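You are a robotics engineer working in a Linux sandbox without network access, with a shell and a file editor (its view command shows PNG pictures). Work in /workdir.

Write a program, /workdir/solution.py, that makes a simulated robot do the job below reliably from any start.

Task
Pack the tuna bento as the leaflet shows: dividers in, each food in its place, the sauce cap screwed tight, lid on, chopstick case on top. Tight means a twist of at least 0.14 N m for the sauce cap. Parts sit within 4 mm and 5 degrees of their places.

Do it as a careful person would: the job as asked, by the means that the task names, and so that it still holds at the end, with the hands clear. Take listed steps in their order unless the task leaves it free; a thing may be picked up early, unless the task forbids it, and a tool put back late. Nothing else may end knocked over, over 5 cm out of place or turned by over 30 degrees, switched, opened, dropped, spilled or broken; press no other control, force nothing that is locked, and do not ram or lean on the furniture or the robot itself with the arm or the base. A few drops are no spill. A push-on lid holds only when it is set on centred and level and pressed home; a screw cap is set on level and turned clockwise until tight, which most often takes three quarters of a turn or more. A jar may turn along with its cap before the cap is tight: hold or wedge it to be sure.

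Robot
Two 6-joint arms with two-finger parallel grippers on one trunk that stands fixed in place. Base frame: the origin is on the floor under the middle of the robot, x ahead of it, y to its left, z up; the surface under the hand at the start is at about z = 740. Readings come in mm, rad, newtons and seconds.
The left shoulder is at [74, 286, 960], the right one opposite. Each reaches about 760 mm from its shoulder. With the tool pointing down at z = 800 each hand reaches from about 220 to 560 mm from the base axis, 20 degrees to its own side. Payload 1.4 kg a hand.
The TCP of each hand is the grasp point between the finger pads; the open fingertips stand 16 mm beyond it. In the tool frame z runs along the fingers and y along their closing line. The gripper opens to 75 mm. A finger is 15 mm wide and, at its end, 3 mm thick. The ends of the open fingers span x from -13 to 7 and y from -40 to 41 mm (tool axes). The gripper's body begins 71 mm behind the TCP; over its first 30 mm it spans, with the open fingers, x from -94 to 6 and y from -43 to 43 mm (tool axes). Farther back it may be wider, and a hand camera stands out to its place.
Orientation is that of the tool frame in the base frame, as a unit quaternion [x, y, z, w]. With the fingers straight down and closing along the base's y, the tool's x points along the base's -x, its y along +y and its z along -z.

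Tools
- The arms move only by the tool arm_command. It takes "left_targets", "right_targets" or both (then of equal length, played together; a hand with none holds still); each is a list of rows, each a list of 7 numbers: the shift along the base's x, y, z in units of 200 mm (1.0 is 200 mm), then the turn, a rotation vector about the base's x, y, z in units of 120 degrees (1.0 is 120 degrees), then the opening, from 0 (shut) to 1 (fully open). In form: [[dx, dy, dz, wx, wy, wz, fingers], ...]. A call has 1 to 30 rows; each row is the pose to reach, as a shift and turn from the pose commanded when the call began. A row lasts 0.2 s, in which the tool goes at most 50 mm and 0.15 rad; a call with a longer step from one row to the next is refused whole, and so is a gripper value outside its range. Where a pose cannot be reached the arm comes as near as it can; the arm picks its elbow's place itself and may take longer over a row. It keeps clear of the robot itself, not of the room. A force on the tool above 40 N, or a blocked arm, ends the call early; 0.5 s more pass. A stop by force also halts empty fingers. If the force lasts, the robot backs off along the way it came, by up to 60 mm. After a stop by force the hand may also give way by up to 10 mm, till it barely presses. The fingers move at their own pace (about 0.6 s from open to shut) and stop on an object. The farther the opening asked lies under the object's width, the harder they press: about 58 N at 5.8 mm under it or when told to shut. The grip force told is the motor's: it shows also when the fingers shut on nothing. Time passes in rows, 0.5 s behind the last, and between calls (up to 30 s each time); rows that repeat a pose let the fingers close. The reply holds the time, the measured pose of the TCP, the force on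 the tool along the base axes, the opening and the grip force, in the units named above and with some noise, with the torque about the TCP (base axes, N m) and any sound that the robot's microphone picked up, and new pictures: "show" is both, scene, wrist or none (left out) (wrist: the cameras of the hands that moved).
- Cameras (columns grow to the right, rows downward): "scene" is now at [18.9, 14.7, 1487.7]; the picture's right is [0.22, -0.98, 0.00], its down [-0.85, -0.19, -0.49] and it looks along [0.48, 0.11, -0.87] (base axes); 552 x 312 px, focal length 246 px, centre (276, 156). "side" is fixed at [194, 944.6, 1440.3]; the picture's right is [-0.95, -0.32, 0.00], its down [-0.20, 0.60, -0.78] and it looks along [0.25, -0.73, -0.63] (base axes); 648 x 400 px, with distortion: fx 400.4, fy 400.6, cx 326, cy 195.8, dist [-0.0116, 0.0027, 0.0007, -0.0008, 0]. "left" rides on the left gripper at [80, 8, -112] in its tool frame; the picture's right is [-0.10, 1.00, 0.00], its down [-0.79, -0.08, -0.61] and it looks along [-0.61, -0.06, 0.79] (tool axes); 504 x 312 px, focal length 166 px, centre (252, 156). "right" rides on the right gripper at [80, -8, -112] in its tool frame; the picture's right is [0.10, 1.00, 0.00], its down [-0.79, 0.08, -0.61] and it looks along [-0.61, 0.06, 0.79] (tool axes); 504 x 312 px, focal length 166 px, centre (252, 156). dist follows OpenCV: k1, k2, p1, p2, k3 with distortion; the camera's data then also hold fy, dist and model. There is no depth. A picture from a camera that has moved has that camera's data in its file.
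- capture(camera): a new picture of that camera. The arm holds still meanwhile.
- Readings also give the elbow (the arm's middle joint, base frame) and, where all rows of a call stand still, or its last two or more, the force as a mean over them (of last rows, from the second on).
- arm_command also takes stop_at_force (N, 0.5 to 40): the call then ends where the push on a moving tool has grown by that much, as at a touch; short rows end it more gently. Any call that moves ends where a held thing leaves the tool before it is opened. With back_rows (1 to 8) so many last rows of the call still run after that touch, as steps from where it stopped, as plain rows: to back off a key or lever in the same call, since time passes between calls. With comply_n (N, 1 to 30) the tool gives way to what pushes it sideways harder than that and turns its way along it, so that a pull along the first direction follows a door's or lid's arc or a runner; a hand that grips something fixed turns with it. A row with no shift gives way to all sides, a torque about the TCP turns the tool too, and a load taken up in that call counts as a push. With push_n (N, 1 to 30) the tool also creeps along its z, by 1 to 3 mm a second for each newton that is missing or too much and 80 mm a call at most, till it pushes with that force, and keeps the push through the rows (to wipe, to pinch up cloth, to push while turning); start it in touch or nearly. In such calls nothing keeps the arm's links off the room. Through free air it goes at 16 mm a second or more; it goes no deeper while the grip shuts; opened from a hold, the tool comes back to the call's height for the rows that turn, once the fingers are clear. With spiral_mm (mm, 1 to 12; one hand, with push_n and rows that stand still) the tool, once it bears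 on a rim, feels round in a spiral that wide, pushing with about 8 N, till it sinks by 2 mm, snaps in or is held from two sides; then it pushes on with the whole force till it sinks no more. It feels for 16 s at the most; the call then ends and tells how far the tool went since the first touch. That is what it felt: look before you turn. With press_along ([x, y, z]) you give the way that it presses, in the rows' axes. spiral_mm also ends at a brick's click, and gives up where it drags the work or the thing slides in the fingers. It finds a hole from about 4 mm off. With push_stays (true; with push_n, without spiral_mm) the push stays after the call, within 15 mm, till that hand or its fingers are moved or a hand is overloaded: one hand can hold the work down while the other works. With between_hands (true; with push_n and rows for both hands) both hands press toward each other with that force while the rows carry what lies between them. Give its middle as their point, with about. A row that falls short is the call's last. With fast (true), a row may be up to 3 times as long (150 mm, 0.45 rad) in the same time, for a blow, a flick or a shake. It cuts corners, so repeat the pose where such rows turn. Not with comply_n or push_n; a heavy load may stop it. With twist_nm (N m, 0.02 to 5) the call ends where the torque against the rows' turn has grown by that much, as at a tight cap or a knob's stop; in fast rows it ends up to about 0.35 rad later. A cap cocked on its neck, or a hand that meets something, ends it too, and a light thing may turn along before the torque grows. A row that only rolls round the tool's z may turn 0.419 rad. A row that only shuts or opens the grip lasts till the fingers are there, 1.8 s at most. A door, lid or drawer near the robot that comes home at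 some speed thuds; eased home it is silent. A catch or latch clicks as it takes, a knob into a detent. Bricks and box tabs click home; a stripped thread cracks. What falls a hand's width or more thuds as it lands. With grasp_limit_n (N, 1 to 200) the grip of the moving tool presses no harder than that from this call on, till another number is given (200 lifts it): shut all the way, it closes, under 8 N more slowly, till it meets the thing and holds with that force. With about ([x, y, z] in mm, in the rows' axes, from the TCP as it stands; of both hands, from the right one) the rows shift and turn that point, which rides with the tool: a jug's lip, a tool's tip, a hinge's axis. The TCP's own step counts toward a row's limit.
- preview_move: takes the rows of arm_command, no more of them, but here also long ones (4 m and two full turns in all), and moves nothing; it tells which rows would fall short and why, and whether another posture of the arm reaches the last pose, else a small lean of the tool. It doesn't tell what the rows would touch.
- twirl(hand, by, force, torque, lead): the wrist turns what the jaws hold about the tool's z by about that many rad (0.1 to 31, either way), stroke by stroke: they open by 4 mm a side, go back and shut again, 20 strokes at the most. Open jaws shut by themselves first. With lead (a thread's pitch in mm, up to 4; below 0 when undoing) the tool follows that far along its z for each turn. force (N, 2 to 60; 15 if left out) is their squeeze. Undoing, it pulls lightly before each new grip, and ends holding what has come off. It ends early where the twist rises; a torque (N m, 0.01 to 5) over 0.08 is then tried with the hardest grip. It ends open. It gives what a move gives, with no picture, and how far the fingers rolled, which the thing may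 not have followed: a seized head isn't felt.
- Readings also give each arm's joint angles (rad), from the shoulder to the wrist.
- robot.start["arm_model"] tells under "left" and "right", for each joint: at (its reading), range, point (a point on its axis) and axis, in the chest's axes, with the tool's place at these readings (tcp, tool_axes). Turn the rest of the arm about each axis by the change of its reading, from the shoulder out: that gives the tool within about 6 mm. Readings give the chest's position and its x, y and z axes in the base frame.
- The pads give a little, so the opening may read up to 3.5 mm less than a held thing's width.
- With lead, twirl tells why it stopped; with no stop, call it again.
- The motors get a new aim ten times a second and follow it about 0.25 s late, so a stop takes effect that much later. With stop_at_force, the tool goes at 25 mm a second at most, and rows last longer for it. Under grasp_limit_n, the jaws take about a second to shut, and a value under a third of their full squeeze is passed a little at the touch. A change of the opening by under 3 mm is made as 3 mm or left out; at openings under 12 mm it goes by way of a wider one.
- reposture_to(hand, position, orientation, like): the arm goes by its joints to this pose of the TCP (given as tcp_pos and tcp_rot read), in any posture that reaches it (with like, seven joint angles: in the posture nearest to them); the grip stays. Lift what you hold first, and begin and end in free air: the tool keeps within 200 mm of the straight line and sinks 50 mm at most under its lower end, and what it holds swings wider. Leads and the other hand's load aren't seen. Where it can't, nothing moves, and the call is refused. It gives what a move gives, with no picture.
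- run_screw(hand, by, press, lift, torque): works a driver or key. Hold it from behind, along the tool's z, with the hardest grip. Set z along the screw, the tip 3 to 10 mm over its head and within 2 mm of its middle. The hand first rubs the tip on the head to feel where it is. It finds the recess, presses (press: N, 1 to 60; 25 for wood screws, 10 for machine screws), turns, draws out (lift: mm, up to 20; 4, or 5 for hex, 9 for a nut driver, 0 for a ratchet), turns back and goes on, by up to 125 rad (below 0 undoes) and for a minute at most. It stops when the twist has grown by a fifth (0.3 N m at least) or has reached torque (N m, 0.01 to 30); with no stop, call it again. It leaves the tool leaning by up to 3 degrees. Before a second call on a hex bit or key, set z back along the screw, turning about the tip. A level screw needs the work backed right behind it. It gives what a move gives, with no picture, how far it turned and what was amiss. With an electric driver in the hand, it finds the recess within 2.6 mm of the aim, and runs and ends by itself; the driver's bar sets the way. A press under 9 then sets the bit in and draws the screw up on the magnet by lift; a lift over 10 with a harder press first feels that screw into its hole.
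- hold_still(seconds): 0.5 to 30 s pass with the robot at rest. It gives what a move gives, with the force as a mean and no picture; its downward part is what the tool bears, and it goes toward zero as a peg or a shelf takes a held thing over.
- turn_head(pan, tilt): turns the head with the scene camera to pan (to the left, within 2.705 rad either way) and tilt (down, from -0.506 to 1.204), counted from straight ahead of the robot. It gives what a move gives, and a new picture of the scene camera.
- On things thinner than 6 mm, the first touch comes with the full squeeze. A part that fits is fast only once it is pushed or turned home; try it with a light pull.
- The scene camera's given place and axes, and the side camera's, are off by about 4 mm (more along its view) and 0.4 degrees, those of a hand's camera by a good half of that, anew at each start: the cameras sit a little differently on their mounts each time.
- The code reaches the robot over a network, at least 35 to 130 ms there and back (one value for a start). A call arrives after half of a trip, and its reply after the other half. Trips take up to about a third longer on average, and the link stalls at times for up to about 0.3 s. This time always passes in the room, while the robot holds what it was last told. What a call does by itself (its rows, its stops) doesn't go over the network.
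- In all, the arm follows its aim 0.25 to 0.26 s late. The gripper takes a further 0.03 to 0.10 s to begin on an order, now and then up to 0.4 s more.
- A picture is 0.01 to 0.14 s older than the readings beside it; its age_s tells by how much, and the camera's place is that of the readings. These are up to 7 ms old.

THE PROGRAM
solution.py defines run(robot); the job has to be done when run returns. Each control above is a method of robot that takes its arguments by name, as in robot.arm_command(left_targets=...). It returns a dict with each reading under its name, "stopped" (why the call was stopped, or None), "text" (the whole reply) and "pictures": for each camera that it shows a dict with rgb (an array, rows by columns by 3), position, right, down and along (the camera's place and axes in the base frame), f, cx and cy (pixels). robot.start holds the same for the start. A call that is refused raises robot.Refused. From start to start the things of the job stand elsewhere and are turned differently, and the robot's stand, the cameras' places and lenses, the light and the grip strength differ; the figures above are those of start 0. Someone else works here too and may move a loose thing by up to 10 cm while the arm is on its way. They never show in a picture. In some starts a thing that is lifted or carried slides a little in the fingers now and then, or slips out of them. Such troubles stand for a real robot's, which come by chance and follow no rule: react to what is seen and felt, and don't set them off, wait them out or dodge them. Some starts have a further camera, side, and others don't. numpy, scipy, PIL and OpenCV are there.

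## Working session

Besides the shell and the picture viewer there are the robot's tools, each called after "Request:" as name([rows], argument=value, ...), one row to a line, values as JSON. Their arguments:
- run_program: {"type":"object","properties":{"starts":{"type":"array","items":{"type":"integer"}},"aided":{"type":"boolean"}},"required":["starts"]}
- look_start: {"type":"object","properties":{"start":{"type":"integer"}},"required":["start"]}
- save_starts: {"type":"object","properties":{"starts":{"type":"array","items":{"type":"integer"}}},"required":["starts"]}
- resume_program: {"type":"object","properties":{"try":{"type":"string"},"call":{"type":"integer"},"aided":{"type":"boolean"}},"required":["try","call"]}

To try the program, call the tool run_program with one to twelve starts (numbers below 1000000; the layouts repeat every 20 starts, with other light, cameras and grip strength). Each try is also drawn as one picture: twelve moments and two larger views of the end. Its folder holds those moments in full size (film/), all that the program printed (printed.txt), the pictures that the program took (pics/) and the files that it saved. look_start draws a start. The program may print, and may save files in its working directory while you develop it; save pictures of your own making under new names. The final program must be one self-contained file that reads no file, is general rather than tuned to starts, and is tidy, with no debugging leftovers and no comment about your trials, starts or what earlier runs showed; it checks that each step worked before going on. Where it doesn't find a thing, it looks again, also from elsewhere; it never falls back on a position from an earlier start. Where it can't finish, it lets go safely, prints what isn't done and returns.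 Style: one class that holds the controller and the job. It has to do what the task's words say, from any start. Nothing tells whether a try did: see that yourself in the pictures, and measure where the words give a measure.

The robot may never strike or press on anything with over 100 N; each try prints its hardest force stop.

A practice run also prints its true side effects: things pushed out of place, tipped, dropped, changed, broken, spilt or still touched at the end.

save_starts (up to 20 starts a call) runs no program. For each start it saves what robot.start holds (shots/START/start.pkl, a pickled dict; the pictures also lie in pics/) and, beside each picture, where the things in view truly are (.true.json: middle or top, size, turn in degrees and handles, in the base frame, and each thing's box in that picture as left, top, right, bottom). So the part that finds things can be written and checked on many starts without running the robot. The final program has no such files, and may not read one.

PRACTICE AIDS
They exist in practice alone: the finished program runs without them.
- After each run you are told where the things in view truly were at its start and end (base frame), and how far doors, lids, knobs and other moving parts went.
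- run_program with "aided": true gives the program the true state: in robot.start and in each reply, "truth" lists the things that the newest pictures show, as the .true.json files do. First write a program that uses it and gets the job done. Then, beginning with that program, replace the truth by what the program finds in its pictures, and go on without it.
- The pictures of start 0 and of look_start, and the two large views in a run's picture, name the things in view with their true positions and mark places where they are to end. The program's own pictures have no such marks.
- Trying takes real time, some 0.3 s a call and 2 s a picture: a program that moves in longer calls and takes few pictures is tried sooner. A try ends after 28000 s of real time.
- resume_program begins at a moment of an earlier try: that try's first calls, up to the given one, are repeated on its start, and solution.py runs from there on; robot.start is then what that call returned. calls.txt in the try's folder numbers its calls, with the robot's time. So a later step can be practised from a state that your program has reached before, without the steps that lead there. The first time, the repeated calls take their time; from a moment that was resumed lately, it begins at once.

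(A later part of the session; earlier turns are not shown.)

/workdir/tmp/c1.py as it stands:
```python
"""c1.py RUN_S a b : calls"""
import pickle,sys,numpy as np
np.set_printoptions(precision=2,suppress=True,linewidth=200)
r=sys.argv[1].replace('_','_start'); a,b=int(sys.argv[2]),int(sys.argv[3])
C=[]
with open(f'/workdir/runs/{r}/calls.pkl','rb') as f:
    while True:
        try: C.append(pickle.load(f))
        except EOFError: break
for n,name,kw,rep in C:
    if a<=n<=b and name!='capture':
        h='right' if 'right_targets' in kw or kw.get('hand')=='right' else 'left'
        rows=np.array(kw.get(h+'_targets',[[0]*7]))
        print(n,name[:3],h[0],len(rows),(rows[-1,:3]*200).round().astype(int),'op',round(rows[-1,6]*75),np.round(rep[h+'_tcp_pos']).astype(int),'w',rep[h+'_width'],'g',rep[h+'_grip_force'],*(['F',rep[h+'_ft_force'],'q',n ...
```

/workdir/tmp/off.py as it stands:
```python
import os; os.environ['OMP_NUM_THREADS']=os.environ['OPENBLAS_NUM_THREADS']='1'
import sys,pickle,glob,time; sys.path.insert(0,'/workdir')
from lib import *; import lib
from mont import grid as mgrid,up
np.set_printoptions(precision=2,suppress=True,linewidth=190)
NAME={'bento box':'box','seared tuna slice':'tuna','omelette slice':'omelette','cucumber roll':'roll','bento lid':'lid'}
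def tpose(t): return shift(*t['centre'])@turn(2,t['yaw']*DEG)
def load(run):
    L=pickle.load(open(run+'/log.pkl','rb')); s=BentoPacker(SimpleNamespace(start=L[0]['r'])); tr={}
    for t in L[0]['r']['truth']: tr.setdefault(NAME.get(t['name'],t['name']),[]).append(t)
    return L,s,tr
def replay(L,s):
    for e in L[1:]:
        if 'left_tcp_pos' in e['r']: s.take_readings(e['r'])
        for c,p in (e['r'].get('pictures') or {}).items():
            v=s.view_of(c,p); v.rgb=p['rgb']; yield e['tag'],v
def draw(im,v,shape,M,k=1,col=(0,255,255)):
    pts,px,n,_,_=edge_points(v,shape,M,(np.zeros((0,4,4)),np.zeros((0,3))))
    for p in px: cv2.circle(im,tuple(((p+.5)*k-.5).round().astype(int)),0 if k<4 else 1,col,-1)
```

```bash
cd /workdir && cat tmp/v4.py | head -30; ls runs/063_start640/pics | awk -F_ '$1>=562 && $1<=612' | grep png | tr '\n' ' '; python tmp/c1.py 063_640 562 568 | cut -c1-200; sed -n 1,135p src/35_hands.py
```

```text
"""v4.py [-kK] [-cX,Y,W,H] RUN_S:N[:cam] ... -> raw pictures, zoomed"""
from ob import *
k=next((float(a[2:]) for a in sys.argv if a[:2]=='-k'),1); c=next(([int(x) for x in a[2:].split(',')] for a in sys.argv if a[:2]=='-c'),[0,0,504,312]); ims=[]
for a in sys.argv[1:]:
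    if a[0]=='-': continue
    r,n,*cam=a.split(':'); F=files('runs/'+r.replace('_','_start'),(cam or ['left'])[0]); n=max(m for m in F if m<=int(n))
    im=cv2.resize(cv2.imread(F[n])[c[1]:c[1]+c[3],c[0]:c[0]+c[2]],None,fx=k,fy=k,interpolation=cv2.INTER_CUBIC); cv2.putText(im,f'{r} {n}',(3,14),0,.5,(0,255,255),1); ims.append(im)
w=min(len(ims),max(1,1620//ims[0].shape[1]))
while len(ims)%w: ims.append(ims[0]*0)
cv2.imwrite('tmp/a.png',np.vstack([np.hstack(ims[j:j+w]) for j in range(0,len(ims),w)]))
568_right.png 575_right.png 578_left.png 580_left.png 583_left.png 585_left.png 591_left.png 593_left.png 598_left.png 603_left.png 605_left.png 608_left.png 612_left.png 563 arm l 8 [-11  42  23] op 75 [552 241 868] w 74.9 g 0.1  
565 arm l 21 [-419  293  217] op 75 [ 142  545 1096] w 74.9 g 0.0  
566 arm r 21 [ 366  235 -391] op 68 [ 636 -108  820] w 68.4 g 3.2  
568 arm r 8 [  2 -11  87] op 68 [ 634 -110  872] w 68.8 g 0.1  

    def set_room(self, rack):
        """The board, the table, the leaflet and the wall, by the pose of the long divider's place in the rack."""
        rack = shift(*rack[:2, 3], BOARD_Z + 17) @ turn(2, yaw_of(rack))
        self.board = rack @ shift(57.6, 0, -22)
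        self.floors = [(self.board, BOARD_HALF, 0), (shift(0, 0, TABLE_Z - 50), np.array([2e3, 2e3, 50]), 0)]
        self.fixtures = [(rack @ shift(x, y, -12), np.array([8.0, 7, 5]), 0)
                         for x, span in ((0, 70), (-38, 49), (-76, 49)) for y in (-span, span)]
        self.leaflet = (rack @ shift(278, 50, -27) @ turn(1, 28 * DEG) @ shift(10, 0, 165),
                        np.array([10.0, 285, 140]), 0)
        self.fixtures += [self.leaflet, (rack @ shift(0, -800, 0), np.array([900.0, 100, 900]), 0),
                          (shift(0, 0, 700), np.array([165.0, 480, 195]), 0)]
        self.fixtures += [(shift(x, y, 900), np.array([radius, radius, height]), radius)
                          for x, y, radius, height in ((60, 300, 75.0, 140), (60, -300, 75.0, 140), (0, 0, 60.0, 700))]

    # ------------------------------------------------------------ choosing grips and spots

    def crowding(self, tools, widths, thing):
        """How hard it is for the open hand to get to these poses round the thing, and the best openings for it."""
        slack, balls = np.array([[1.5], [4], [7], [10]]), hand_points(0)
        openings = np.minimum(widths + 2 * slack + np.zeros(len(tools)), 75)
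        ways = backed(tools, np.array([0, 8, 20, 36])[:, None, None])
        gaps = (distances(carry(ways, opened(balls, openings)), self.solids([thing])) - balls[:, 3]).min(0)
        costs = (0.3 * (5 - gaps.min(-1)).clip(0) + 0.4 * (2.5 - gaps.min(-1)).clip(0)
                 + 0.12 * (15 - gaps[..., -len(BODY_POINTS):].min(-1)).clip(0))
        costs = np.where(np.minimum.accumulate(gaps.min(-1)) > 0.5, costs + 0.08 * (10 - slack), np.inf)[1:]
        return costs.min(0), openings[1 + costs.argmin(0), np.arange(len(tools))]

    def rough_draws(self, hand, thing, anchors, figures):
        """Seeks grips that come at the thing askew, for where it lies at the end of the arm's reach."""
        low = np.array([-0.85, -0.42, -0.55, -1, 0] if thing.shape.small else [-0.7, 0, -0.26, 0, 0])
        high = np.array([1.25, 0.42, 0.55, 1, 1] if thing.shape.small else [0.9, 0, 0.26, 0, 0])
        rows, draws = self.rng.integers(len(anchors), size=4000), self.rng.uniform(low, high, (4000, 5))
        pose, balls, solids = self.where(thing), hand_points(0, 30), self.solids([thing])
        for step in (0.15, 0.1, 0.06, 0.04, 0.025, 0.015, 0.01):
            poses, _, costs = grip_poses(anchors[rows], figures[rows], draws)
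            tools = pose @ poses
            q = self.rough_joints(hand, tools)
            short = norm((forward(hand, inverse(hand, tools)) - tools)[:, :3, 3], axis=1)
            points = carry(tools, opened(balls, figures[rows, 0] + 14))
            gap, margin = (distances(points, solids) - balls[:, 3]).min(1), joint_margin(q)
            costs += 0.5 * short + stretch(q) + 4 * (0.3 - margin).clip(0) + 50 * (0.12 - margin).clip(0)
            costs += 0.4 * (5 - gap).clip(0) + (2.5 - gap).clip(0)
            best = np.argsort(costs)[:100]
            rows, draws = np.tile(rows[best], 15), np.tile(draws[best], (15, 1))
            draws[100:] = (draws[100:] + step * (high - low) * self.rng.standard_normal((1400, 5))).clip(low, high)
        return rows[:300], draws[:300]

    def grips(self, hand, thing, rough):
        """The grips that this hand can take on the thing, about in the order of their cost."""
        if thing.holder in SIDE:
            if thing.holder == hand:
                yield SimpleNamespace(held=inv(thing.pose), width=self.arms[hand].width, least=0, cost=0)
            return
        pose = self.where(thing)
        anchors, figures = handles(thing.kind, pose)
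        rows, pitch = grid(np.arange(len(anchors)), PITCHES)
        draws = np.c_[pitch, np.zeros((len(rows), 4))]
        if rough:
            rows, draws = map(np.concatenate, zip((rows, draws), self.rough_draws(hand, thing, anchors, figures)))
        poses, held, least = grip_poses(anchors[rows], figures[rows], draws)
        least += self.awkwardness(hand, pose @ poses) + 2.5 * thing.ambiguous * (figures[rows, 0] > 40)
        least[np.isinf(self.awkwardness(hand, backed(pose @ poses, HOVER)))] = np.inf
        for failed in thing.shunned:
            least += 1.5 * (norm(untwist(inv(failed) @ pose @ poses) / [20, 20, 20, 0.5, 0.5, 0.5], axis=1) < 1)
        order = np.argsort(least)[:np.isfinite(least).sum()]
        for first in range(0, len(order), 50):
            some = order[first:first + 50]
            widths = figures[rows[some], 0] + 14 * abs(draws[some, 1])
            costs, openings = self.crowding(pose @ poses[some], widths, thing)
            costs[joint_margin(self.joints_for(hand, pose @ poses[some])) < 0.01] = np.inf
            for k, cost, opening in zip(some, costs, openings):
                if np.isfinite(cost):
                    yield SimpleNamespace(pose=poses[k], held=held[k], width=figures[rows[k], 0], opening=opening,
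                                          least=least[k], cost=least[k] + cost)

    def plan(self, hand, thing, goals, rough=False, bound=np.inf):
        """The cheapest way to take the thing and set it down at one of the poses that goals(grip) offers."""
        best, worst = None, 50 if thing.holder == hand and not thing.shape.small else np.inf
        for grip in islice(self.grips(hand, thing, rough), 600):
            if grip.least >= bound:
                break
            poses, costs = goals(grip)
            tools = poses @ grip.held
            costs = costs + grip.cost + self.awkwardness(hand, tools)
            some = np.argsort(costs)[:min(8, (costs < bound).sum())]
            if len(some):
                costs = (costs[some] + self.crowding(tools[some], grip.width, thing)[0].clip(0, worst)
                         + 0.3 * self.awkwardness(hand, shift(z=HOVER) @ tools[some]))
                if costs.min() < bound:
                    bound = costs.min()
                    best = SimpleNamespace(hand=hand, grip=grip, goal=poses[some[costs.argmin()]], cost=bound)
        return best

    def seats(self, thing):
        """The goals that put the thing in its place in the box.  The cap also has to be turned there."""
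        poses = self.where(self.box) @ thing.place @ turn(2, np.arange(0, 2 * np.pi, thing.shape.period or np.pi / 12))
        free, rate = (0.11, 35) if thing.kind in CAPPED else (0.3 if thing.shape.period else 0.15, 8)

        def goals(grip):
            cramped = thing is self.cap and max(14 - (self.awkwardness('left', poses @ grip.held) < 1).sum(), 0)
            return poses, rate * max(tilt_of(grip.held @ FLIP) - free, 0) + 0.45 * cramped

        return goals

    def stands(self, thing, up):
        """The goals that stand a small thing on the board for the left hand, with this axis of it upward.
        Chance has a say once such a move has been of no use."""
        spots = carry(self.board, np.c_[tuple(grid(np.arange(-138, 139, 12), np.arange(-410, 411, 12), [5]))])
        room = distances(spots + [0, 0, 6], self.solids([thing], floor=False))
        costs = (norm(spots[:, :2] - [60, 300], axis=1) - 400).clip(0) / 60 + (48 - room).clip(0) / 8
        costs += (55 - distances(spots, [(self.where(self.box), self.box.shape.half + 20, 0)])).clip(0) / 10
        costs = np.where(room > 32, costs, np.inf)
        if thing.holder != 'left':
            costs += (norm(spots[:, :2] - [60, -300], axis=1) - 440).clip(0) / 80
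        chosen = []
        while len(chosen) < 14 and np.isfinite(costs.min()):
            chosen.append(np.r_[spots[costs.argmin()], costs.min()])
            costs[norm(spots - chosen[-1][:3], axis=1) < 35] = np.inf
        x, y, z, costs = np.reshape(chosen, (-1, 4)).T[..., None]
        heading, incline, pitch = grid(np.arange(18) * np.pi / 9, [0, -0.3, 0.3][:3 if thing.ambiguous else 1], PITCHES)
        tools, corners = turn(2, heading) @ turn(0, incline) @ turn(1, pitch) @ FLIP, corner_points(thing.shape)
        costs = costs + abs(incline) + (thing.tries > 1) * self.rng.uniform(0, 3, (len(costs), len(tools)))

        def goals(grip):
            turns = tools @ inv(grip.held)
            turns[:, :3, 3] = 0
            lean = np.arccos((turns[:, 2, :3] @ up).clip(-1, 1))
            some = lean < np.where(incline, 0.15, 0.42)
            poses = shift(x, y, z - carry(turns[some], corners)[..., 2].min(1)) @ turns[some]
            return poses.reshape(-1, 4, 4), (costs + 6 * lean)[:, some].ravel()

        return goals

    def flat_poses(self, thing, ys):
```

```bash
cd /workdir && python tmp/v4.py -k1.05 063_640:567:right 063_640:569:right 063_640:572:right 063_640:604:right 063_640:608:right 063_640:613:right; ls runs/063_start640/pics | grep png | sed -n '/^2[4-9][0-9]_/p;/^30[0-9]_/p' | tr '\n' ' '; grep -n "^def files" -A12 tmp/ob.py
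```

```text
240_left.png 242_left.png 244_left.png 253_left.png 260_left.png 268_left.png 270_left.png 273_left.png 275_left.png 277_left.png 281_left.png 283_left.png 285_left.png 287_left.png 290_left.png 294_left.png 297_left.png 299_left.png 301_left.png 303_left.png 305_left.png 307_left.png 309_left.png 13:def files(run,cam):
14-    F=sorted([f for f in glob.glob(f'{run}/pics/*_{cam}.png') if '/000_' not in f],key=lambda f:int(f.split('/')[-1].split('_')[0]))
15-    N=[n for n,name,kw,r in stream(run+'/calls.pkl') if kw.get('camera')==cam or (name=='turn_head' and cam=='scene')]
16-    return dict(zip(N[::-1],F[::-1]) if len(F)>len(N) else zip(N,F))
17-def oview(run,o):
18-    rgb=cv2.imread(files(run,o['hand'])[o['n']])[...,::-1].copy()
19-    v=make_view(dict(rgb=rgb,position=[0,0,0],right=[1,0,0],down=[0,1,0],along=[0,0,1],f=166.2,cx=252,cy=156)); develop(v,rgb,np.ones(3) if o['gains'] is None else o['gains']); v.hand=o['hand']; v.rgb=rgb; mask_hand(v,o['width']); return v
20-def show(run,o,k=2,crop=None,Ms=('M0','M1')):
21-    v=oview(run,o); im=up(v.rgb,k); sh=SHAPES[o['kind']]
22-    for M,c in zip(Ms,((0,0,255),(0,255,255))): draw(im,v,sh,o[M] if isinstance(M,str) else M,k,c)
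23-    if crop:
24-        u,w=np.clip(project(v,o['M1'][:3,3]),crop,[504-crop,312-crop]).astype(int); im=im[(w-crop)*k:(w+crop)*k,(u-crop)*k:(u+crop)*k].copy()
25-    cv2.putText(im,f"{run[-6:]} {o['n']} {'ok' if o['ok'] else 'FAIL'}",(3,14),0,.5,(255,255,0),1); return im
```

View /workdir/tmp/a.png

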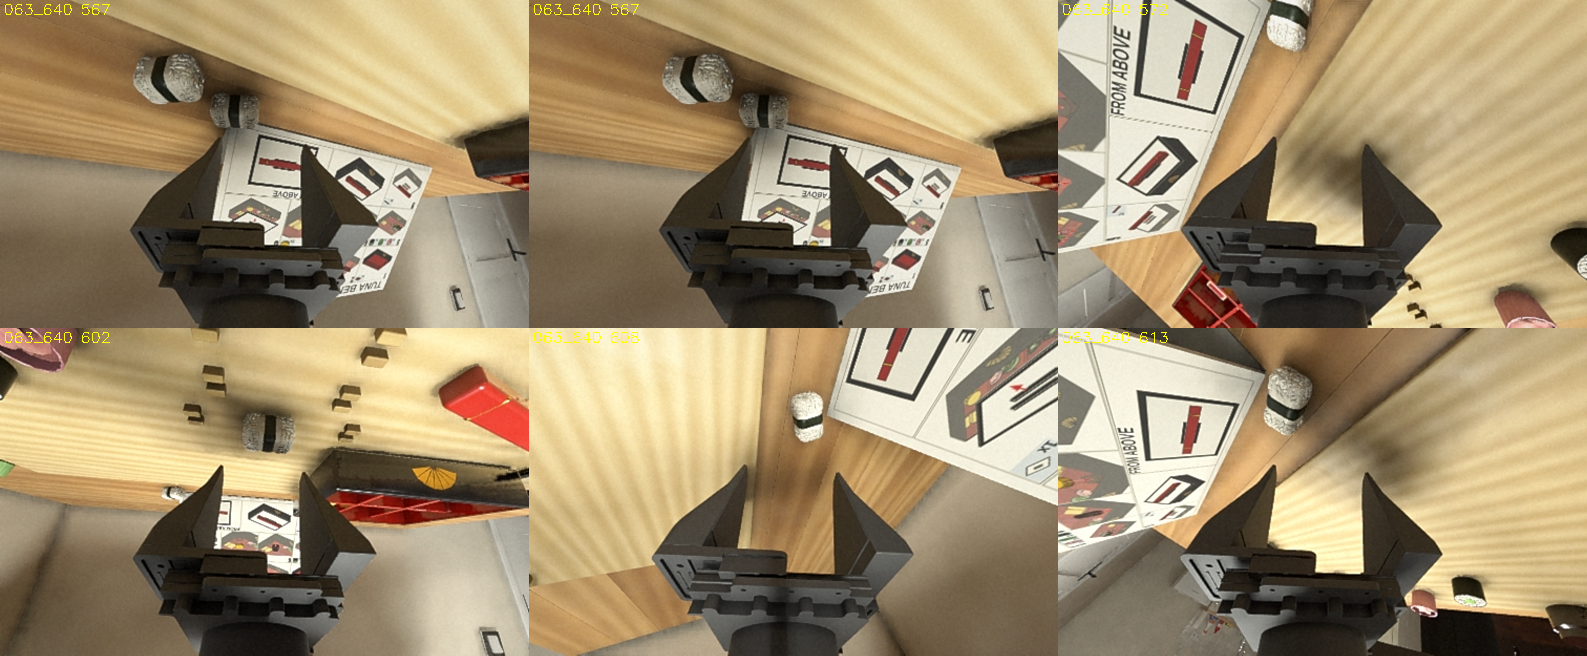

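```bash
cd /workdir && python tmp/n1.py 063 | awk '$1==646'; python tmp/c1.py 063_646 309 336 | cut -c1-200; sed -n 286,375p src/35_hands.py
```

```text
646 249 t r 20.8 +0.2:6 5 6 6 6 6
646 271 t l 42.8 +0.4:2 2 1.2 2 2 2 1.3 2 1.2
646 321 t r 20.8 +0.2:0.2 0.0 +8.3:0.1 -1.9:0.0 0.1 +6.2:0.1 -3.4:2 2 2
646 351 t l 42.8 -0.8:6 6 6 6 6 6 5 6 5
646 385 t r 20.8 +0.2:6 5 5 6 5 5 5 5
646 413 t l 42.8 -0.2:4 3 3 3 4 4 4 3 4
646 443 o r 24.8 +0.1:6 6 5 5 5 6
646 464 o l 40.8 -0.3:5 4 5 5 5 5
646 490 o r 40.8 +0.9:0.9 0.6 +9.0:0.1 -0.3:4 4 4 4 4 4
646 512 o l 40.8 +0.3:12 -1.2:10! 9 10 10 9 9 10 9
310 arm l 30 [-359  120  223] op 75 [ 143  544 1096] w 75.0 g 0.1  
311 arm l 1 [0 0 0] op 75 [ 143  544 1096] w 75.0 g 0.2  
312 arm r 20 [ 277  180 -395] op 42 [ 546 -163  825] w 41.1 g 0.2  
314 arm r 6 [ -7 -10 -44] op 42 [ 548 -164  791] w 41.1 g 0.0  
316 arm r 5 [  2  -4 -19] op 42 [ 550 -165  774] w 41.1 g 0.1  
318 arm r 3 [ 1 -5  0] op 42 [ 549 -167  772] w 41.1 g 0.0  
319 arm r 1 [1 4 6] op 42 [ 548 -167  772] w 41.1 g 0.1  
321 arm r 1 [0 0 0] op 21 [ 549 -167  772] w 21.0 g 0.2  1
322 arm r 2 [0 0 0] op 21 [ 549 -167  772] w 21.0 g 0.0  1
323 arm r 3 [0 0 0] op 29 [ 549 -167  772] w 29.1 g 0.1  
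324 arm r 1 [0 0 0] op 20 [ 549 -168  771] w 18.9 g 0.0  1
325 arm r 2 [0 0 0] op 20 [ 549 -168  771] w 18.9 g 0.1  1
326 arm r 3 [0 0 0] op 27 [ 549 -168  771] w 27.0 g 0.1  
327 arm r 1 [0 0 0] op 18 [ 549 -168  771] w 17.4 g 1.6  1
328 arm r 8 [ 9  0 87] op 18 [ 547 -170  825] w 17.4 g 1.5  
329 arm r 29 [-203   67  -17] op 18 [ 353 -110  826] w 17.4 g 2.1  
331 arm r 7 [ -7  -4 -62] op 18 [ 353 -109  778] w 17.4 g 1.5  
332 arm r 4 [ 0 -1 -8] op 18 [ 353 -108  771] w 17.4 g 2.0  
333 arm r 3 [0 0 0] op 37 [ 353 -108  771] w 37.2 g 0.1  
334 arm r 7 [13  3 78] op 37 [ 353 -110  826] w 37.2 g 0.3  
336 arm r 18 [ -86 -232  375] op 75 [ 276 -333 1213] w 75.0 g 0.0  
            self.fingers(hand, grip.opening)
            self.mistrust(thing)
            raise RuntimeError(f'the fingers did not close on the {thing.kind} as they should')
        slip = untwist(inv(self.tool(hand)) @ self.where(thing) @ grip.pose) * [1, 0, 1, 0, 1, 0]
        pose = twist(slip) @ inv(grip.held)
        lever = np.eye(6)
        lever[:3, 3:] = np.cross(pose[:3, 3], np.eye(3))
        lever = np.kron(np.eye(2), pose[:3, :3].T) @ lever
        size = max(thing.shape.half.max(), 25)
        wobble = np.array([0.5 / size + 0.005, 1.2 / size, 0.3 / size]) + 0.7 * askew
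        cov, arm.sliding = (lever @ np.diag(np.square(spreads)) @ lever.T
                            for spreads in ([0.8, 0.4, 0.9, *wobble], [0.4, 0.1, 1.0, 0.002, 0.9 / size, 0.002]))
        for each in (cov, arm.sliding) * (not thing.shape.period):
            each[5], each[:, 5] = 0, 0
        self.assume(thing, self.tool(hand) @ pose, cov, hand)
        arm.hold = max(0.55 * grip.width if grip.width > 10 else 0, 0.7)
        if thing.kind == 'rice ball' and askew.sum() >= 0.1:
            thing.ambiguous = True
        if thing.ambiguous and grip.width < 40:
            self.gauge(thing, grip, askew.sum() < 0.1)
        thing.tumbled = thing.doubtful = thing.seated = False
        thing.shunned, thing.misses = [], 0

    def gauge(self, thing, grip, straight_on):
        """A thing that looks the same on its side is then narrower between the pads.  One that is held by its
        corners is wider; it is taken to be rolled a little, so that it gets set down off that edge."""
        arm, roll = self.arms[thing.holder], np.eye(4)
        width = arm.width + 0.25 * arm.squeeze
        if width > 2 * thing.shape.half[0] + 2:
            roll = turn(1, 0.3)
        elif straight_on:
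            thing.ambiguous = False
            roll = turn(1, np.pi / 2 * ((width < NARROW[thing.kind]) != (grip.width < NARROW[thing.kind])))
        axes, cov = np.kron(np.eye(2), roll[:3, :3]), self.cov[np.ix_(thing.rows, thing.rows)]
        self.assume(thing, self.where(thing) @ roll, axes.T @ cov @ axes, thing.holder)
        arm.sliding = axes.T @ arm.sliding @ axes

    def find_end(self, hand, divider):
        """Looks straight down on a divider's end, which tells where it is along its length."""
        eye = (inv(self.where(divider)) @ self.tool(hand) @ CAMERA_MOUNT[hand])[0, 3]
        way = self.where(divider)[:3, 0] * (np.sign(eye) * (divider.shape.half[0] + 8) - eye)
        self.slide(hand, shift(*way) @ self.tool(hand))
        view = self.look(hand, [divider])
        off = lengthwise(view, divider.shape, inv(self.camera(view)) @ self.where(divider))
        if abs(off) > 2:
            divider.pose = divider.pose @ shift(off)
            self.cov[divider.rows[0], divider.rows[0]] += 6

    def take(self, thing, way):
        """Comes down on the thing and closes the fingers on it."""
        hand, grip = way.hand, way.grip
        at = lambda up: backed(self.where(thing) @ grip.pose, up)
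        by_box = (thing is not self.box
                  and distances(at(0)[:3, 3], [(self.where(self.box), self.box.shape.half, 0)]) < 59)
        watch = [self.box] * bool(by_box) + [thing]
        self.reach(hand, at(HOVER), grip.opening)
        fresh, self.examined = self.examined is thing, None
        view = self.look(hand, [thing] * (not fresh), watch if fresh else watch[:-1])
        self.look_round(view, self.where(thing)[:3, 3], [thing])
        if thing in self.dividers and not fallen(thing.kind, self.where(thing)):
            self.find_end(hand, thing)
        if np.isinf(self.crowding(at(0)[None], grip.width, thing)[0] + self.awkwardness(hand, at(0))):
            raise RuntimeError(f'the {thing.kind} has to be taken another way')
        thing.shunned.append(at(0))
        top = carry(self.where(thing), corner_points(thing.shape))[:, 2].max()
        near = min(top + 7 - (at(0) @ [0, 0, 16, 1])[2], HOVER - 10)
        self.approach(hand, at(near))
        self.aim(hand, lambda: at(near), watch, FINE * max(1, (grip.opening - grip.width) / 9))
        self.approach(hand, at(0), 40)
        self.aim(hand, lambda: at(0), watch, FINE * 1.3, 1)
        if norm(self.miss(hand, at(0))[:3]) > 6:
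            self.mistrust(thing)
            raise RuntimeError(f'the fingers do not get round the {thing.kind}')
        thing.origin = self.where(thing)
        self.grasp(hand, thing, grip)

    def pick(self, thing, way):
        if thing.holder != way.hand:
            self.take(thing, way)
            self.withdraw(way.hand, HOVER + 25 * (thing is self.box))
            self.arms[way.hand].lifted = self.tool(way.hand)
            if not self.obscure(thing, way.hand):
                self.look_at_load(way.hand)

    def look_at_load(self, hand, needed=()):
        """Things may slide in the fingers on the way: sees anew how the held one lies."""
        thing = self.held(hand)
        self.cov[np.ix_(thing.rows, thing.rows)] += self.arms[hand].sliding
        return self.look(hand, needed, [thing])
```

```bash
cd /workdir && python tmp/n1.py 063 | cut -c1-90 | awk '{print}' | head -150
```

```text
640 288 t r 42.8 -0.2:4 4 3 3 4 4 4 4
640 311 t l 42.8 -0.2:4 4 4 5 4 5 5 4 4
640 339 t r 20.8 +0.1:7 7 7 7 7 7 7
640 361 t l 42.8 -0.2:4 4 4 4 4 4 4 4 4
640 394 t r 20.8 +0.1:6! 6 6 6 6 6
640 417 t l 42.8 +0.1:2 3 2 2 2 2 2 2 2
640 452 o r 40.8 -0.1:4 4 5 4 4 4 4 4
640 473 o l 40.8 -0.5:6 7 6 6 6 6 6 6 6
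640 506 o r 40.8 +14.7:0.5 1.0 1.1 0.2 1.0 0.3 0.6 1.1 0.8
640 537 o l 40.8 +0.6:2 1.3 2 2 2 2 2 2 2
641 231 t l 42.8 +0.4:2 2 2 2 2 2 2 1.4 1.1
641 259 t r 20.8 +0.1:6 5 6 5 6 5 5
641 280 t l 42.8 -0.3:3 +0.0:4 4 3 3 3 3 4 4
641 311 t r 20.8 +0.1:5 6 6 5 5 5
641 331 t l 42.8 +1.1:0.6 0.9 +9.0:0.2 -0.3:4 4 4 4 4 4
641 376 o l 40.8 -0.5:5 5 4 5 5 5 5 6 5
641 409 o r 40.8 -0.1:4 4 5 4 4 4
641 429 o l 40.8 +1.0:2 +1.3:2 +9.2:0.0 -0.1:4 4 5 4 4 4
642 255 t l 42.8 -0.3:5 4 4 5 4 4 5 4 4
642 293 t r 20.8 +0.7:3 2 2 3 2 2
642 314 t l 42.8 +1.0:1.1 1.2 +9.0:0.1 -0.3:4 5 5 5 5 5
642 357 t r 42.8 -0.6:6 6 6 6 7
642 375 t l 42.8 +1.0:0.8 1.3 +9.0:0.0 -0.3:5 5 5 5 4 4
642 408 o r 40.8 -0.8:6 -0.6:6 7 6 6 6 7
642 433 o l 40.8 +0.2:4 3 3 3 3 4 3 3 3
642 461 o r 24.8 +0.2:6 6! 5 6 5 6 5 6
642 485 o l 40.8 -0.3:11 -1.0:10! 10 9 10 10 10 10 10
643 287 t l 42.8 +0.3:2 3 3 3 3 3 3 3 3
643 337 t l 42.8 -0.6:6 -0.9:6 5 5 6 5 5 5 5
643 362 t r 20.8 +0.6:2 3 2 2 2 3
643 383 t l 42.8 -0.9:6 6 6 6 6 6 6 6 5
643 416 t r 42.8 -0.6:6 -0.9:5 5 6 5 6 -0.6:5
643 434 t l 42.8 -0.9:5 6 6 5 5 6 6 5 6
643 469 o r 24.8 +0.0:5 5 5 5 5 5
643 486 o l 40.8 +0.4:2 2 2 1.2 2 2 2 2 2
643 517 o r 24.8 +1.2:1.0 1.3 +9.0:0.1 +0.0:5 5 5 4 5 5
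643 541 o l 40.8 +0.4:2 2 1.4 2 2 2
644 229 t r 42.8 +0.4:1.4 2 2 2 2
644 248 t l 42.8 +0.4:2 1.4 1.4 2 2 2 2 2 2
644 277 t r 20.8 -0.3:8 8 8 8 8 8
644 296 t l 42.8 -0.7:6 5 5 5 5 6 5 6 5
644 337 t r 20.8 +0.4:4 3 3 3 4 3
644 364 t l 42.8 +0.0:4 3 4 3 4 4 4 3 4
644 399 o r 40.8 +0.6:2 1.3 2 2 1.0
644 419 o l 40.8 +0.2:2 3 2 2 2 2 2 2 2
644 451 o r 24.8 +0.0:5 5 4 5 4 4
644 471 o l 40.8 -0.5:6 6 6 5 6 6 5 6 6
645 470 t l 42.8 +0.5:2 2 2 1.2 2 2 2 2 2
645 502 t r 42.8 -0.4:4 5 4 5 5 5 5
645 520 t l 42.8 -0.2:3 4 4 4 4 3 4 4 4
645 548 t r 20.8 +0.6:2 2 2 3 3
645 571 t l 42.8 +0.2:3 2 3 2 3 3 2 3 2
645 601 o r 40.8 +1.2:0.8 1.2 +9.2:0.1 -0.3:4 5 4 5 5 4
645 622 o l 40.8 -0.1:5 4 4 5 4 4 4 4 4
645 652 o r 24.8 +0.4:4 3 4 3 4 3 3
645 674 o l 40.8 -0.3:4 5 5 6 5 5 5 5 5
646 249 t r 20.8 +0.2:6 5 6 6 6 6
646 271 t l 42.8 +0.4:2 2 1.2 2 2 2 1.3 2 1.2
646 321 t r 20.8 +0.2:0.2 0.0 +8.3:0.1 -1.9:0.0 0.1 +6.2:0.1 -3.4:2 2 2
646 351 t l 42.8 -0.8:6 6 6 6 6 6 5 6 5
646 385 t r 20.8 +0.2:6 5 5 6 5 5 5 5
646 413 t l 42.8 -0.2:4 3 3 3 4 4 4 3 4
646 443 o r 24.8 +0.1:6 6 5 5 5 6
646 464 o l 40.8 -0.3:5 4 5 5 5 5
646 490 o r 40.8 +0.9:0.9 0.6 +9.0:0.1 -0.3:4 4 4 4 4 4
646 512 o l 40.8 +0.3:12 -1.2:10! 9 10 10 9 9 10 9
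647 221 t l 42.8 +0.8:2 2 2 2 2 2 2 2 2
647 258 t l 42.8 -0.6:6 6 6 7 6 7 6 6 7
647 297 t l 42.8 -0.6:6 6 6 6 6 6 6 6 6
647 337 t r 20.8 +0.3:6 6 6 6 5 6
647 355 t l 42.8 -0.2:4 4 4 4 4 4 4 4 4
647 394 o r 40.8 -0.5:7! 8 6 7 7 7
647 416 o l 40.8 +0.4:3 2 3 3 2 2 2 2 2
647 448 o r 40.8 +0.4:0.9! 2 2 2 2 2 2
647 473 o l 40.8 +0.4:2 2 2 2 2 2 2 2 2
648 290 t r 42.8 +0.4:2 2 2 2 2 2
648 311 t l 42.8 -0.1:4 4 4 3 3 3 4 4 3
648 350 t r 42.8 -0.7:6 6 6 6 6
648 367 t l 42.8 +1.2:0.6 2 +9.3:0.1 -0.1:4 3 4 4 4 4
648 411 t r 20.8 +0.3:6 5 6 5 6 5 6
648 435 t l 42.8 +0.9:2 +1.2:1.0 +9.0:0.1 -0.1:3 4 4 4 4 4
648 465 o r 24.8 +0.3:5! 5 5 5 5
648 491 o l 40.8 +1.1:0.6 -1.1:10! 10 10 10 10 10 10 10
648 533 o r 40.8 +0.5:1.4 2 2 1.4 2 2
648 559 o l 40.8 -0.3:5 5 5 5 5 6 4 5
649 294 t r 20.8 +0.8:3 3 2 3 2 3 3
649 315 t l 42.8 +0.4:2 1.3 2 2 2 2 2 2 2
649 353 t r 20.8 +0.3:0.0 0.1 +8.1:0.0 -1.9:0.0 0.2 +6.2:0.0 -3.8:0.2 0.1 +4.3:0.1
649 421 t r 20.8 +0.8:3 3 3 3 2 2 2
649 446 t l 42.8 -0.7:6 6 6 6 6 6 6 6 6
649 475 t r 20.8 +0.8:3 3 2 3 3 3 3
649 501 t l 42.8 -0.7:6 6 6 6 6 6 6 6 6
649 530 o r 24.8 -0.2:9 8 9 8 8 8 8
649 548 o l 40.8 +0.5:2! 2 2 3 3 2 2 3 2
649 581 o r 24.8 +0.3:4 3 4 4 4 3
649 601 o l 40.8 -0.3:5 4 4 4 5 4 4 5 4
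650 272 t r 20.8 +0.0:5! 5! 5 5 6 6 5
650 296 t l 42.8 -0.6:3 3 4 4 3 -0.2:4 -0.6:3 4 4
650 331 t r 20.8 +0.0:5! 6 6 5 5 5 5
650 354 t l 42.8 -0.9:5 5 5 5 4 6 5 5 6
650 394 t r 42.8 +0.1:2 +0.4:2 1.3 2 2 2
650 416 t l 42.8 +0.1:2 2 2 2 2 +0.4:2 2 2 2
650 448 t l 42.8 +1.0:1.0 +0.4:2! 2 2 2 1.4 2 2 2
650 494 o r 40.8 -0.5:8 -1.4:9! 8 8 8 9 9 8
650 517 o l 40.8 -0.8:6 6 6 6 6 6 6 6 6
650 567 o r 24.8 -0.5:8 7 8 8 8 8 8
650 590 o l 40.8 +0.5:1.4 2 2 2 2 2 1.2 2 1.4
651 232 t l 42.8 -0.1:4 4 4 4 4 4 4 5 4
651 259 t l 42.8 +0.2:3 3 2 2 3 2 3 3 2
651 294 t r 20.8 +0.6:3 2 3 2 3
651 314 t l 42.8 -0.6:7 7 6 6 6 7 6 6 6
651 344 t r 42.8 -0.1:4 4 4 3 4 4 4
651 362 t l 42.8 -0.6:7 6 6 5 6 6
651 389 o r 40.8 -0.2:4 5 4 4 4 4
651 406 o l 40.8 +0.5:2 3 2 3 3 3 2 2 3
651 441 o r 24.8 +0.5:3 4 4 4 4 4
651 460 o l 40.8 +1.1:0.7 0.0 +9.1:0.0 +0.0:4! 4 4 4 4 4
```

```bash
cd /workdir && python tmp/v4.py -k1.6 -c100,40,320,220 063_646:313:right 063_646:315:right 063_646:317:right 063_646:320:right 063_646:330:right 063_646:248:right 063_649:347:right 063_649:350:right 063_649:352:right; python tmp/c1.py 063_646 238 252 | cut -c1-200; sed -n '/PICK tuna/,/===== omelette/p' runs/063_start649/log.txt | grep -v '^  ' | cut -c1-200 | head -40;  python tmp/c1.py 063_649 340 372
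```

```text
239 arm l 17 [-253  181  246] op 75 [ 142  544 1095] w 75.0 g 0.1  
240 arm r 20 [ 224  301 -384] op 42 [497 -35 833] w 42.0 g 0.1  
242 arm r 6 [ -1 -13 -45] op 42 [500 -38 795] w 42.0 g 0.0  
244 arm r 5 [  0  -4 -19] op 42 [500 -38 776] w 42.0 g 0.1  
246 arm r 3 [-5 -6 -1] op 42 [500 -41 774] w 42.0 g 0.1  
247 arm r 1 [3 4 5] op 42 [496 -42 772] w 42.0 g 0.0  
249 arm r 1 [0 0 0] op 21 [497 -42 772] w 21.0 g 5.8  1
250 arm r 8 [10  5 85] op 21 [499 -43 831] w 21.0 g 5.4  
251 arm r 21 [-153  -61  -19] op 21 [ 353 -109  825] w 21.0 g 5.9  
[283] t=535 PICK tuna right [ 439.7 -241.1  757.8] tilt 0 tool tilt 0 askew 0 open 42/22 cost 0.1/1.4 -> [366.3  13.7 758. ] yaw -130 tilt 0
[294] t=551  grasp miss [-0.4  1.3  0.3 -0.5  0.1  0.2] width 21.6 force 2.6
[304] t=573 PICK tuna left [366.4  13.  758. ] tilt 0 tool tilt 0 askew 0 open 64/44 cost 0.1/0.9 -> [450.6 273.8 767.9] yaw -90 tilt 0
[315] t=593  grasp miss [ 0.3  0.6  0.1 -0.3  0.1 -0. ] width 43.2 force 2.5
[335] t=615  release [-0.  -0.1  1.7 -0.1 -0.1 -0.3] width 43.2 
[339] t=620 SITS tuna [ 0.2 -0.1  0. ] yaw -0.2 tilt 0.0  
[339] t=620 PICK tuna right [ 594.7 -271.3  758.1] tilt 0 tool tilt 25 askew 0 open 30/22 cost 1.4/2.7 -> [366.3  13.7 758. ] yaw 90 tilt 0
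[344] t=631  see tuna  FAILED -0.50 0.19
[344] t=631  see tuna  FAILED -0.17 0.14
[350] t=637  see tuna  FAILED -0.49 0.16
[350] t=637  see tuna  FAILED -0.15 0.17
[383] t=677  grasp miss [ 1.6  0.2  0.8 -0.1  0.1  0.1] width 29.7 force 0.1
placing the tuna: the fingers did not close on the tuna as they should
[383] t=677 setback 1
[388] t=689  look for tuna [ 595.4 -269.8  758. ] 30 from 384 0.00 
[398] t=709  look for tuna [ 636.6 -233.2  758. ] 30 from 394 0.61 tilt 0
[402] t=719  look for tuna [ 528.9 -356.1  758. ] 30 from 398 0.60 tilt 0
[406] t=726  look for omelette [ 608.3 -374.4  761.2] 30 from 402 0.67 tilt 0
[410] t=733  look for omelette [ 609.6 -313.5  761. ] 30 from 406 0.62 tilt 0
[414] t=739  look for rice ball [ 701.7 -314.3  754.5] 30 from 410 0.66 tilt 0
[414] t=739 PICK tuna right [ 636.4 -233.4  758. ] tilt 0 tool tilt 25 askew 0 open 42/22 cost 1.1/2.5 -> [366.3  13.7 758. ] yaw 170 tilt 0
[421] t=750  grasp miss [ 1.4 -0.4  1.2  0.   0.   0.1] width 21.6 force 2.7
[431] t=768 PICK tuna left [367.2  13.9 758. ] tilt 0 tool tilt 0 askew 0 open 64/44 cost 0.1/0.9 -> [450.4 322.9 768. ] yaw 90 tilt 0
[446] t=792  grasp miss [-0.4 -0.  -1.6 -0.2 -0.1 -0.2] width 42.1 force 6.2
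[462] t=815  release [ 0.7 -0.7  2.3 -0.2 -0.4  0.3] width 42.1 
[466] t=821 SITS tuna [-0.3 -0.7  0. ] yaw -0.1 tilt 0.0  
[466] t=821 PICK tuna right [ 529.1 -355.5  758.1] tilt 0 tool tilt 0 askew 0 open 42/22 cost 0.1/1.4 -> [366.3  13.7 758. ] yaw -130 tilt 0
[475] t=840  grasp miss [ 1.5  0.7  0.9 -0.1  0.2  0. ] width 21.6 force 2.6
[485] t=858 PICK tuna left [368.1  14.2 758. ] tilt 0 tool tilt 0 askew 0 open 64/44 cost 0.1/0.9 -> [450.1 298.7 767.9] yaw 90 tilt 0
[501] t=882  grasp miss [-0.3  0.7 -1.5 -0.5  0.   0. ] width 42.1 force 5.7
[513] t=898  release [-0.4 -0.9  2.7 -0.2 -0.  -0. ] width 42.1 
[517] t=903 SITS tuna [ 0.6 -0.9  0. ] yaw 0.1 tilt 0.0  
[519] t=905 SITS tuna [0.2 0.1 0. ] yaw 0.1 tilt 0.0  
[521] t=907 SITS tuna [-0.6 -0.7 -0. ] yaw 0.3 tilt 0.0  
[521] t=907 state saved tuna
[521] t=907 ===== omelette
340 arm l 18 [-299  205  247] op 75 [ 140  545 1095] w 75.1 g 0.1  
341 arm r 19 [ 320   76 -395] op 30 [ 586 -264  823] w 30.0 g 0.1  
343 arm r 6 [ -9  -5 -48] op 30 [ 590 -264  789] w 30.0 g 0.1  
345 arm r 3 [-9 -7 -2] op 30 [ 586 -267  787] w 30.0 g 0.0  
346 arm r 3 [7 7 2] op 30 [ 587 -265  787] w 30.0 g 0.1  
347 arm r 3 [1 0 0] op 30 [ 587 -265  787] w 30.0 g 0.0  
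348 arm r 3 [ 1 -5  0] op 30 [ 589 -266  787] w 30.0 g 0.1  
349 arm r 1 [2 0 5] op 30 [ 589 -266  787] w 30.0 g 0.0  
351 arm r 5 [ -3   3 -21] op 30 [ 590 -265  773] w 30.0 g 0.2  
353 arm r 1 [0 0 0] op 21 [ 589 -264  771] w 21.1 g 0.0  1
354 arm r 2 [0 0 0] op 21 [ 589 -264  771] w 21.1 g 0.1  1
355 arm r 3 [0 0 0] op 29 [ 589 -265  771] w 28.9 g 0.0  
356 arm r 1 [0 0 0] op 20 [ 589 -264  771] w 18.9 g 0.0  1
357 arm r 2 [0 0 0] op 20 [ 588 -265  770] w 18.9 g 0.2  1
358 arm r 3 [0 0 0] op 27 [ 588 -265  770] w 27.0 g 0.0  
359 arm r 1 [0 0 0] op 18 [ 588 -265  770] w 17.0 g 0.2  1
360 arm r 2 [0 0 0] op 18 [ 588 -265  770] w 17.0 g 0.1  1
361 arm r 3 [0 0 0] op 25 [ 588 -265  770] w 25.1 g 0.1  
362 arm r 1 [0 0 0] op 16 [ 588 -265  769] w 15.1 g 0.0  1
363 arm r 2 [0 0 0] op 16 [ 588 -265  769] w 15.1 g 0.0  1
364 arm r 3 [0 0 0] op 23 [ 588 -265  769] w 23.0 g 0.1  
365 arm r 1 [0 0 0] op 14 [ 588 -265  768] w 13.0 g 0.0  1
366 arm r 2 [0 0 0] op 14 [ 588 -265  768] w 13.0 g 0.1  1
367 arm r 3 [0 0 0] op 21 [ 588 -265  768] w 21.1 g 0.1  
368 arm r 1 [0 0 0] op 12 [ 588 -266  768] w 11.1 g 0.0  1
369 arm r 2 [0 0 0] op 12 [ 587 -266  768] w 11.1 g 0.2  1
370 arm r 3 [0 0 0] op 19 [ 587 -266  768] w 18.9 g 0.1  
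371 arm r 1 [0 0 0] op 10 [ 587 -266  767] w 13.0 g 1.3  1
372 arm r 2 [0 0 0] op 10 [ 587 -266  767] w 9.7 g 0.0  1
```

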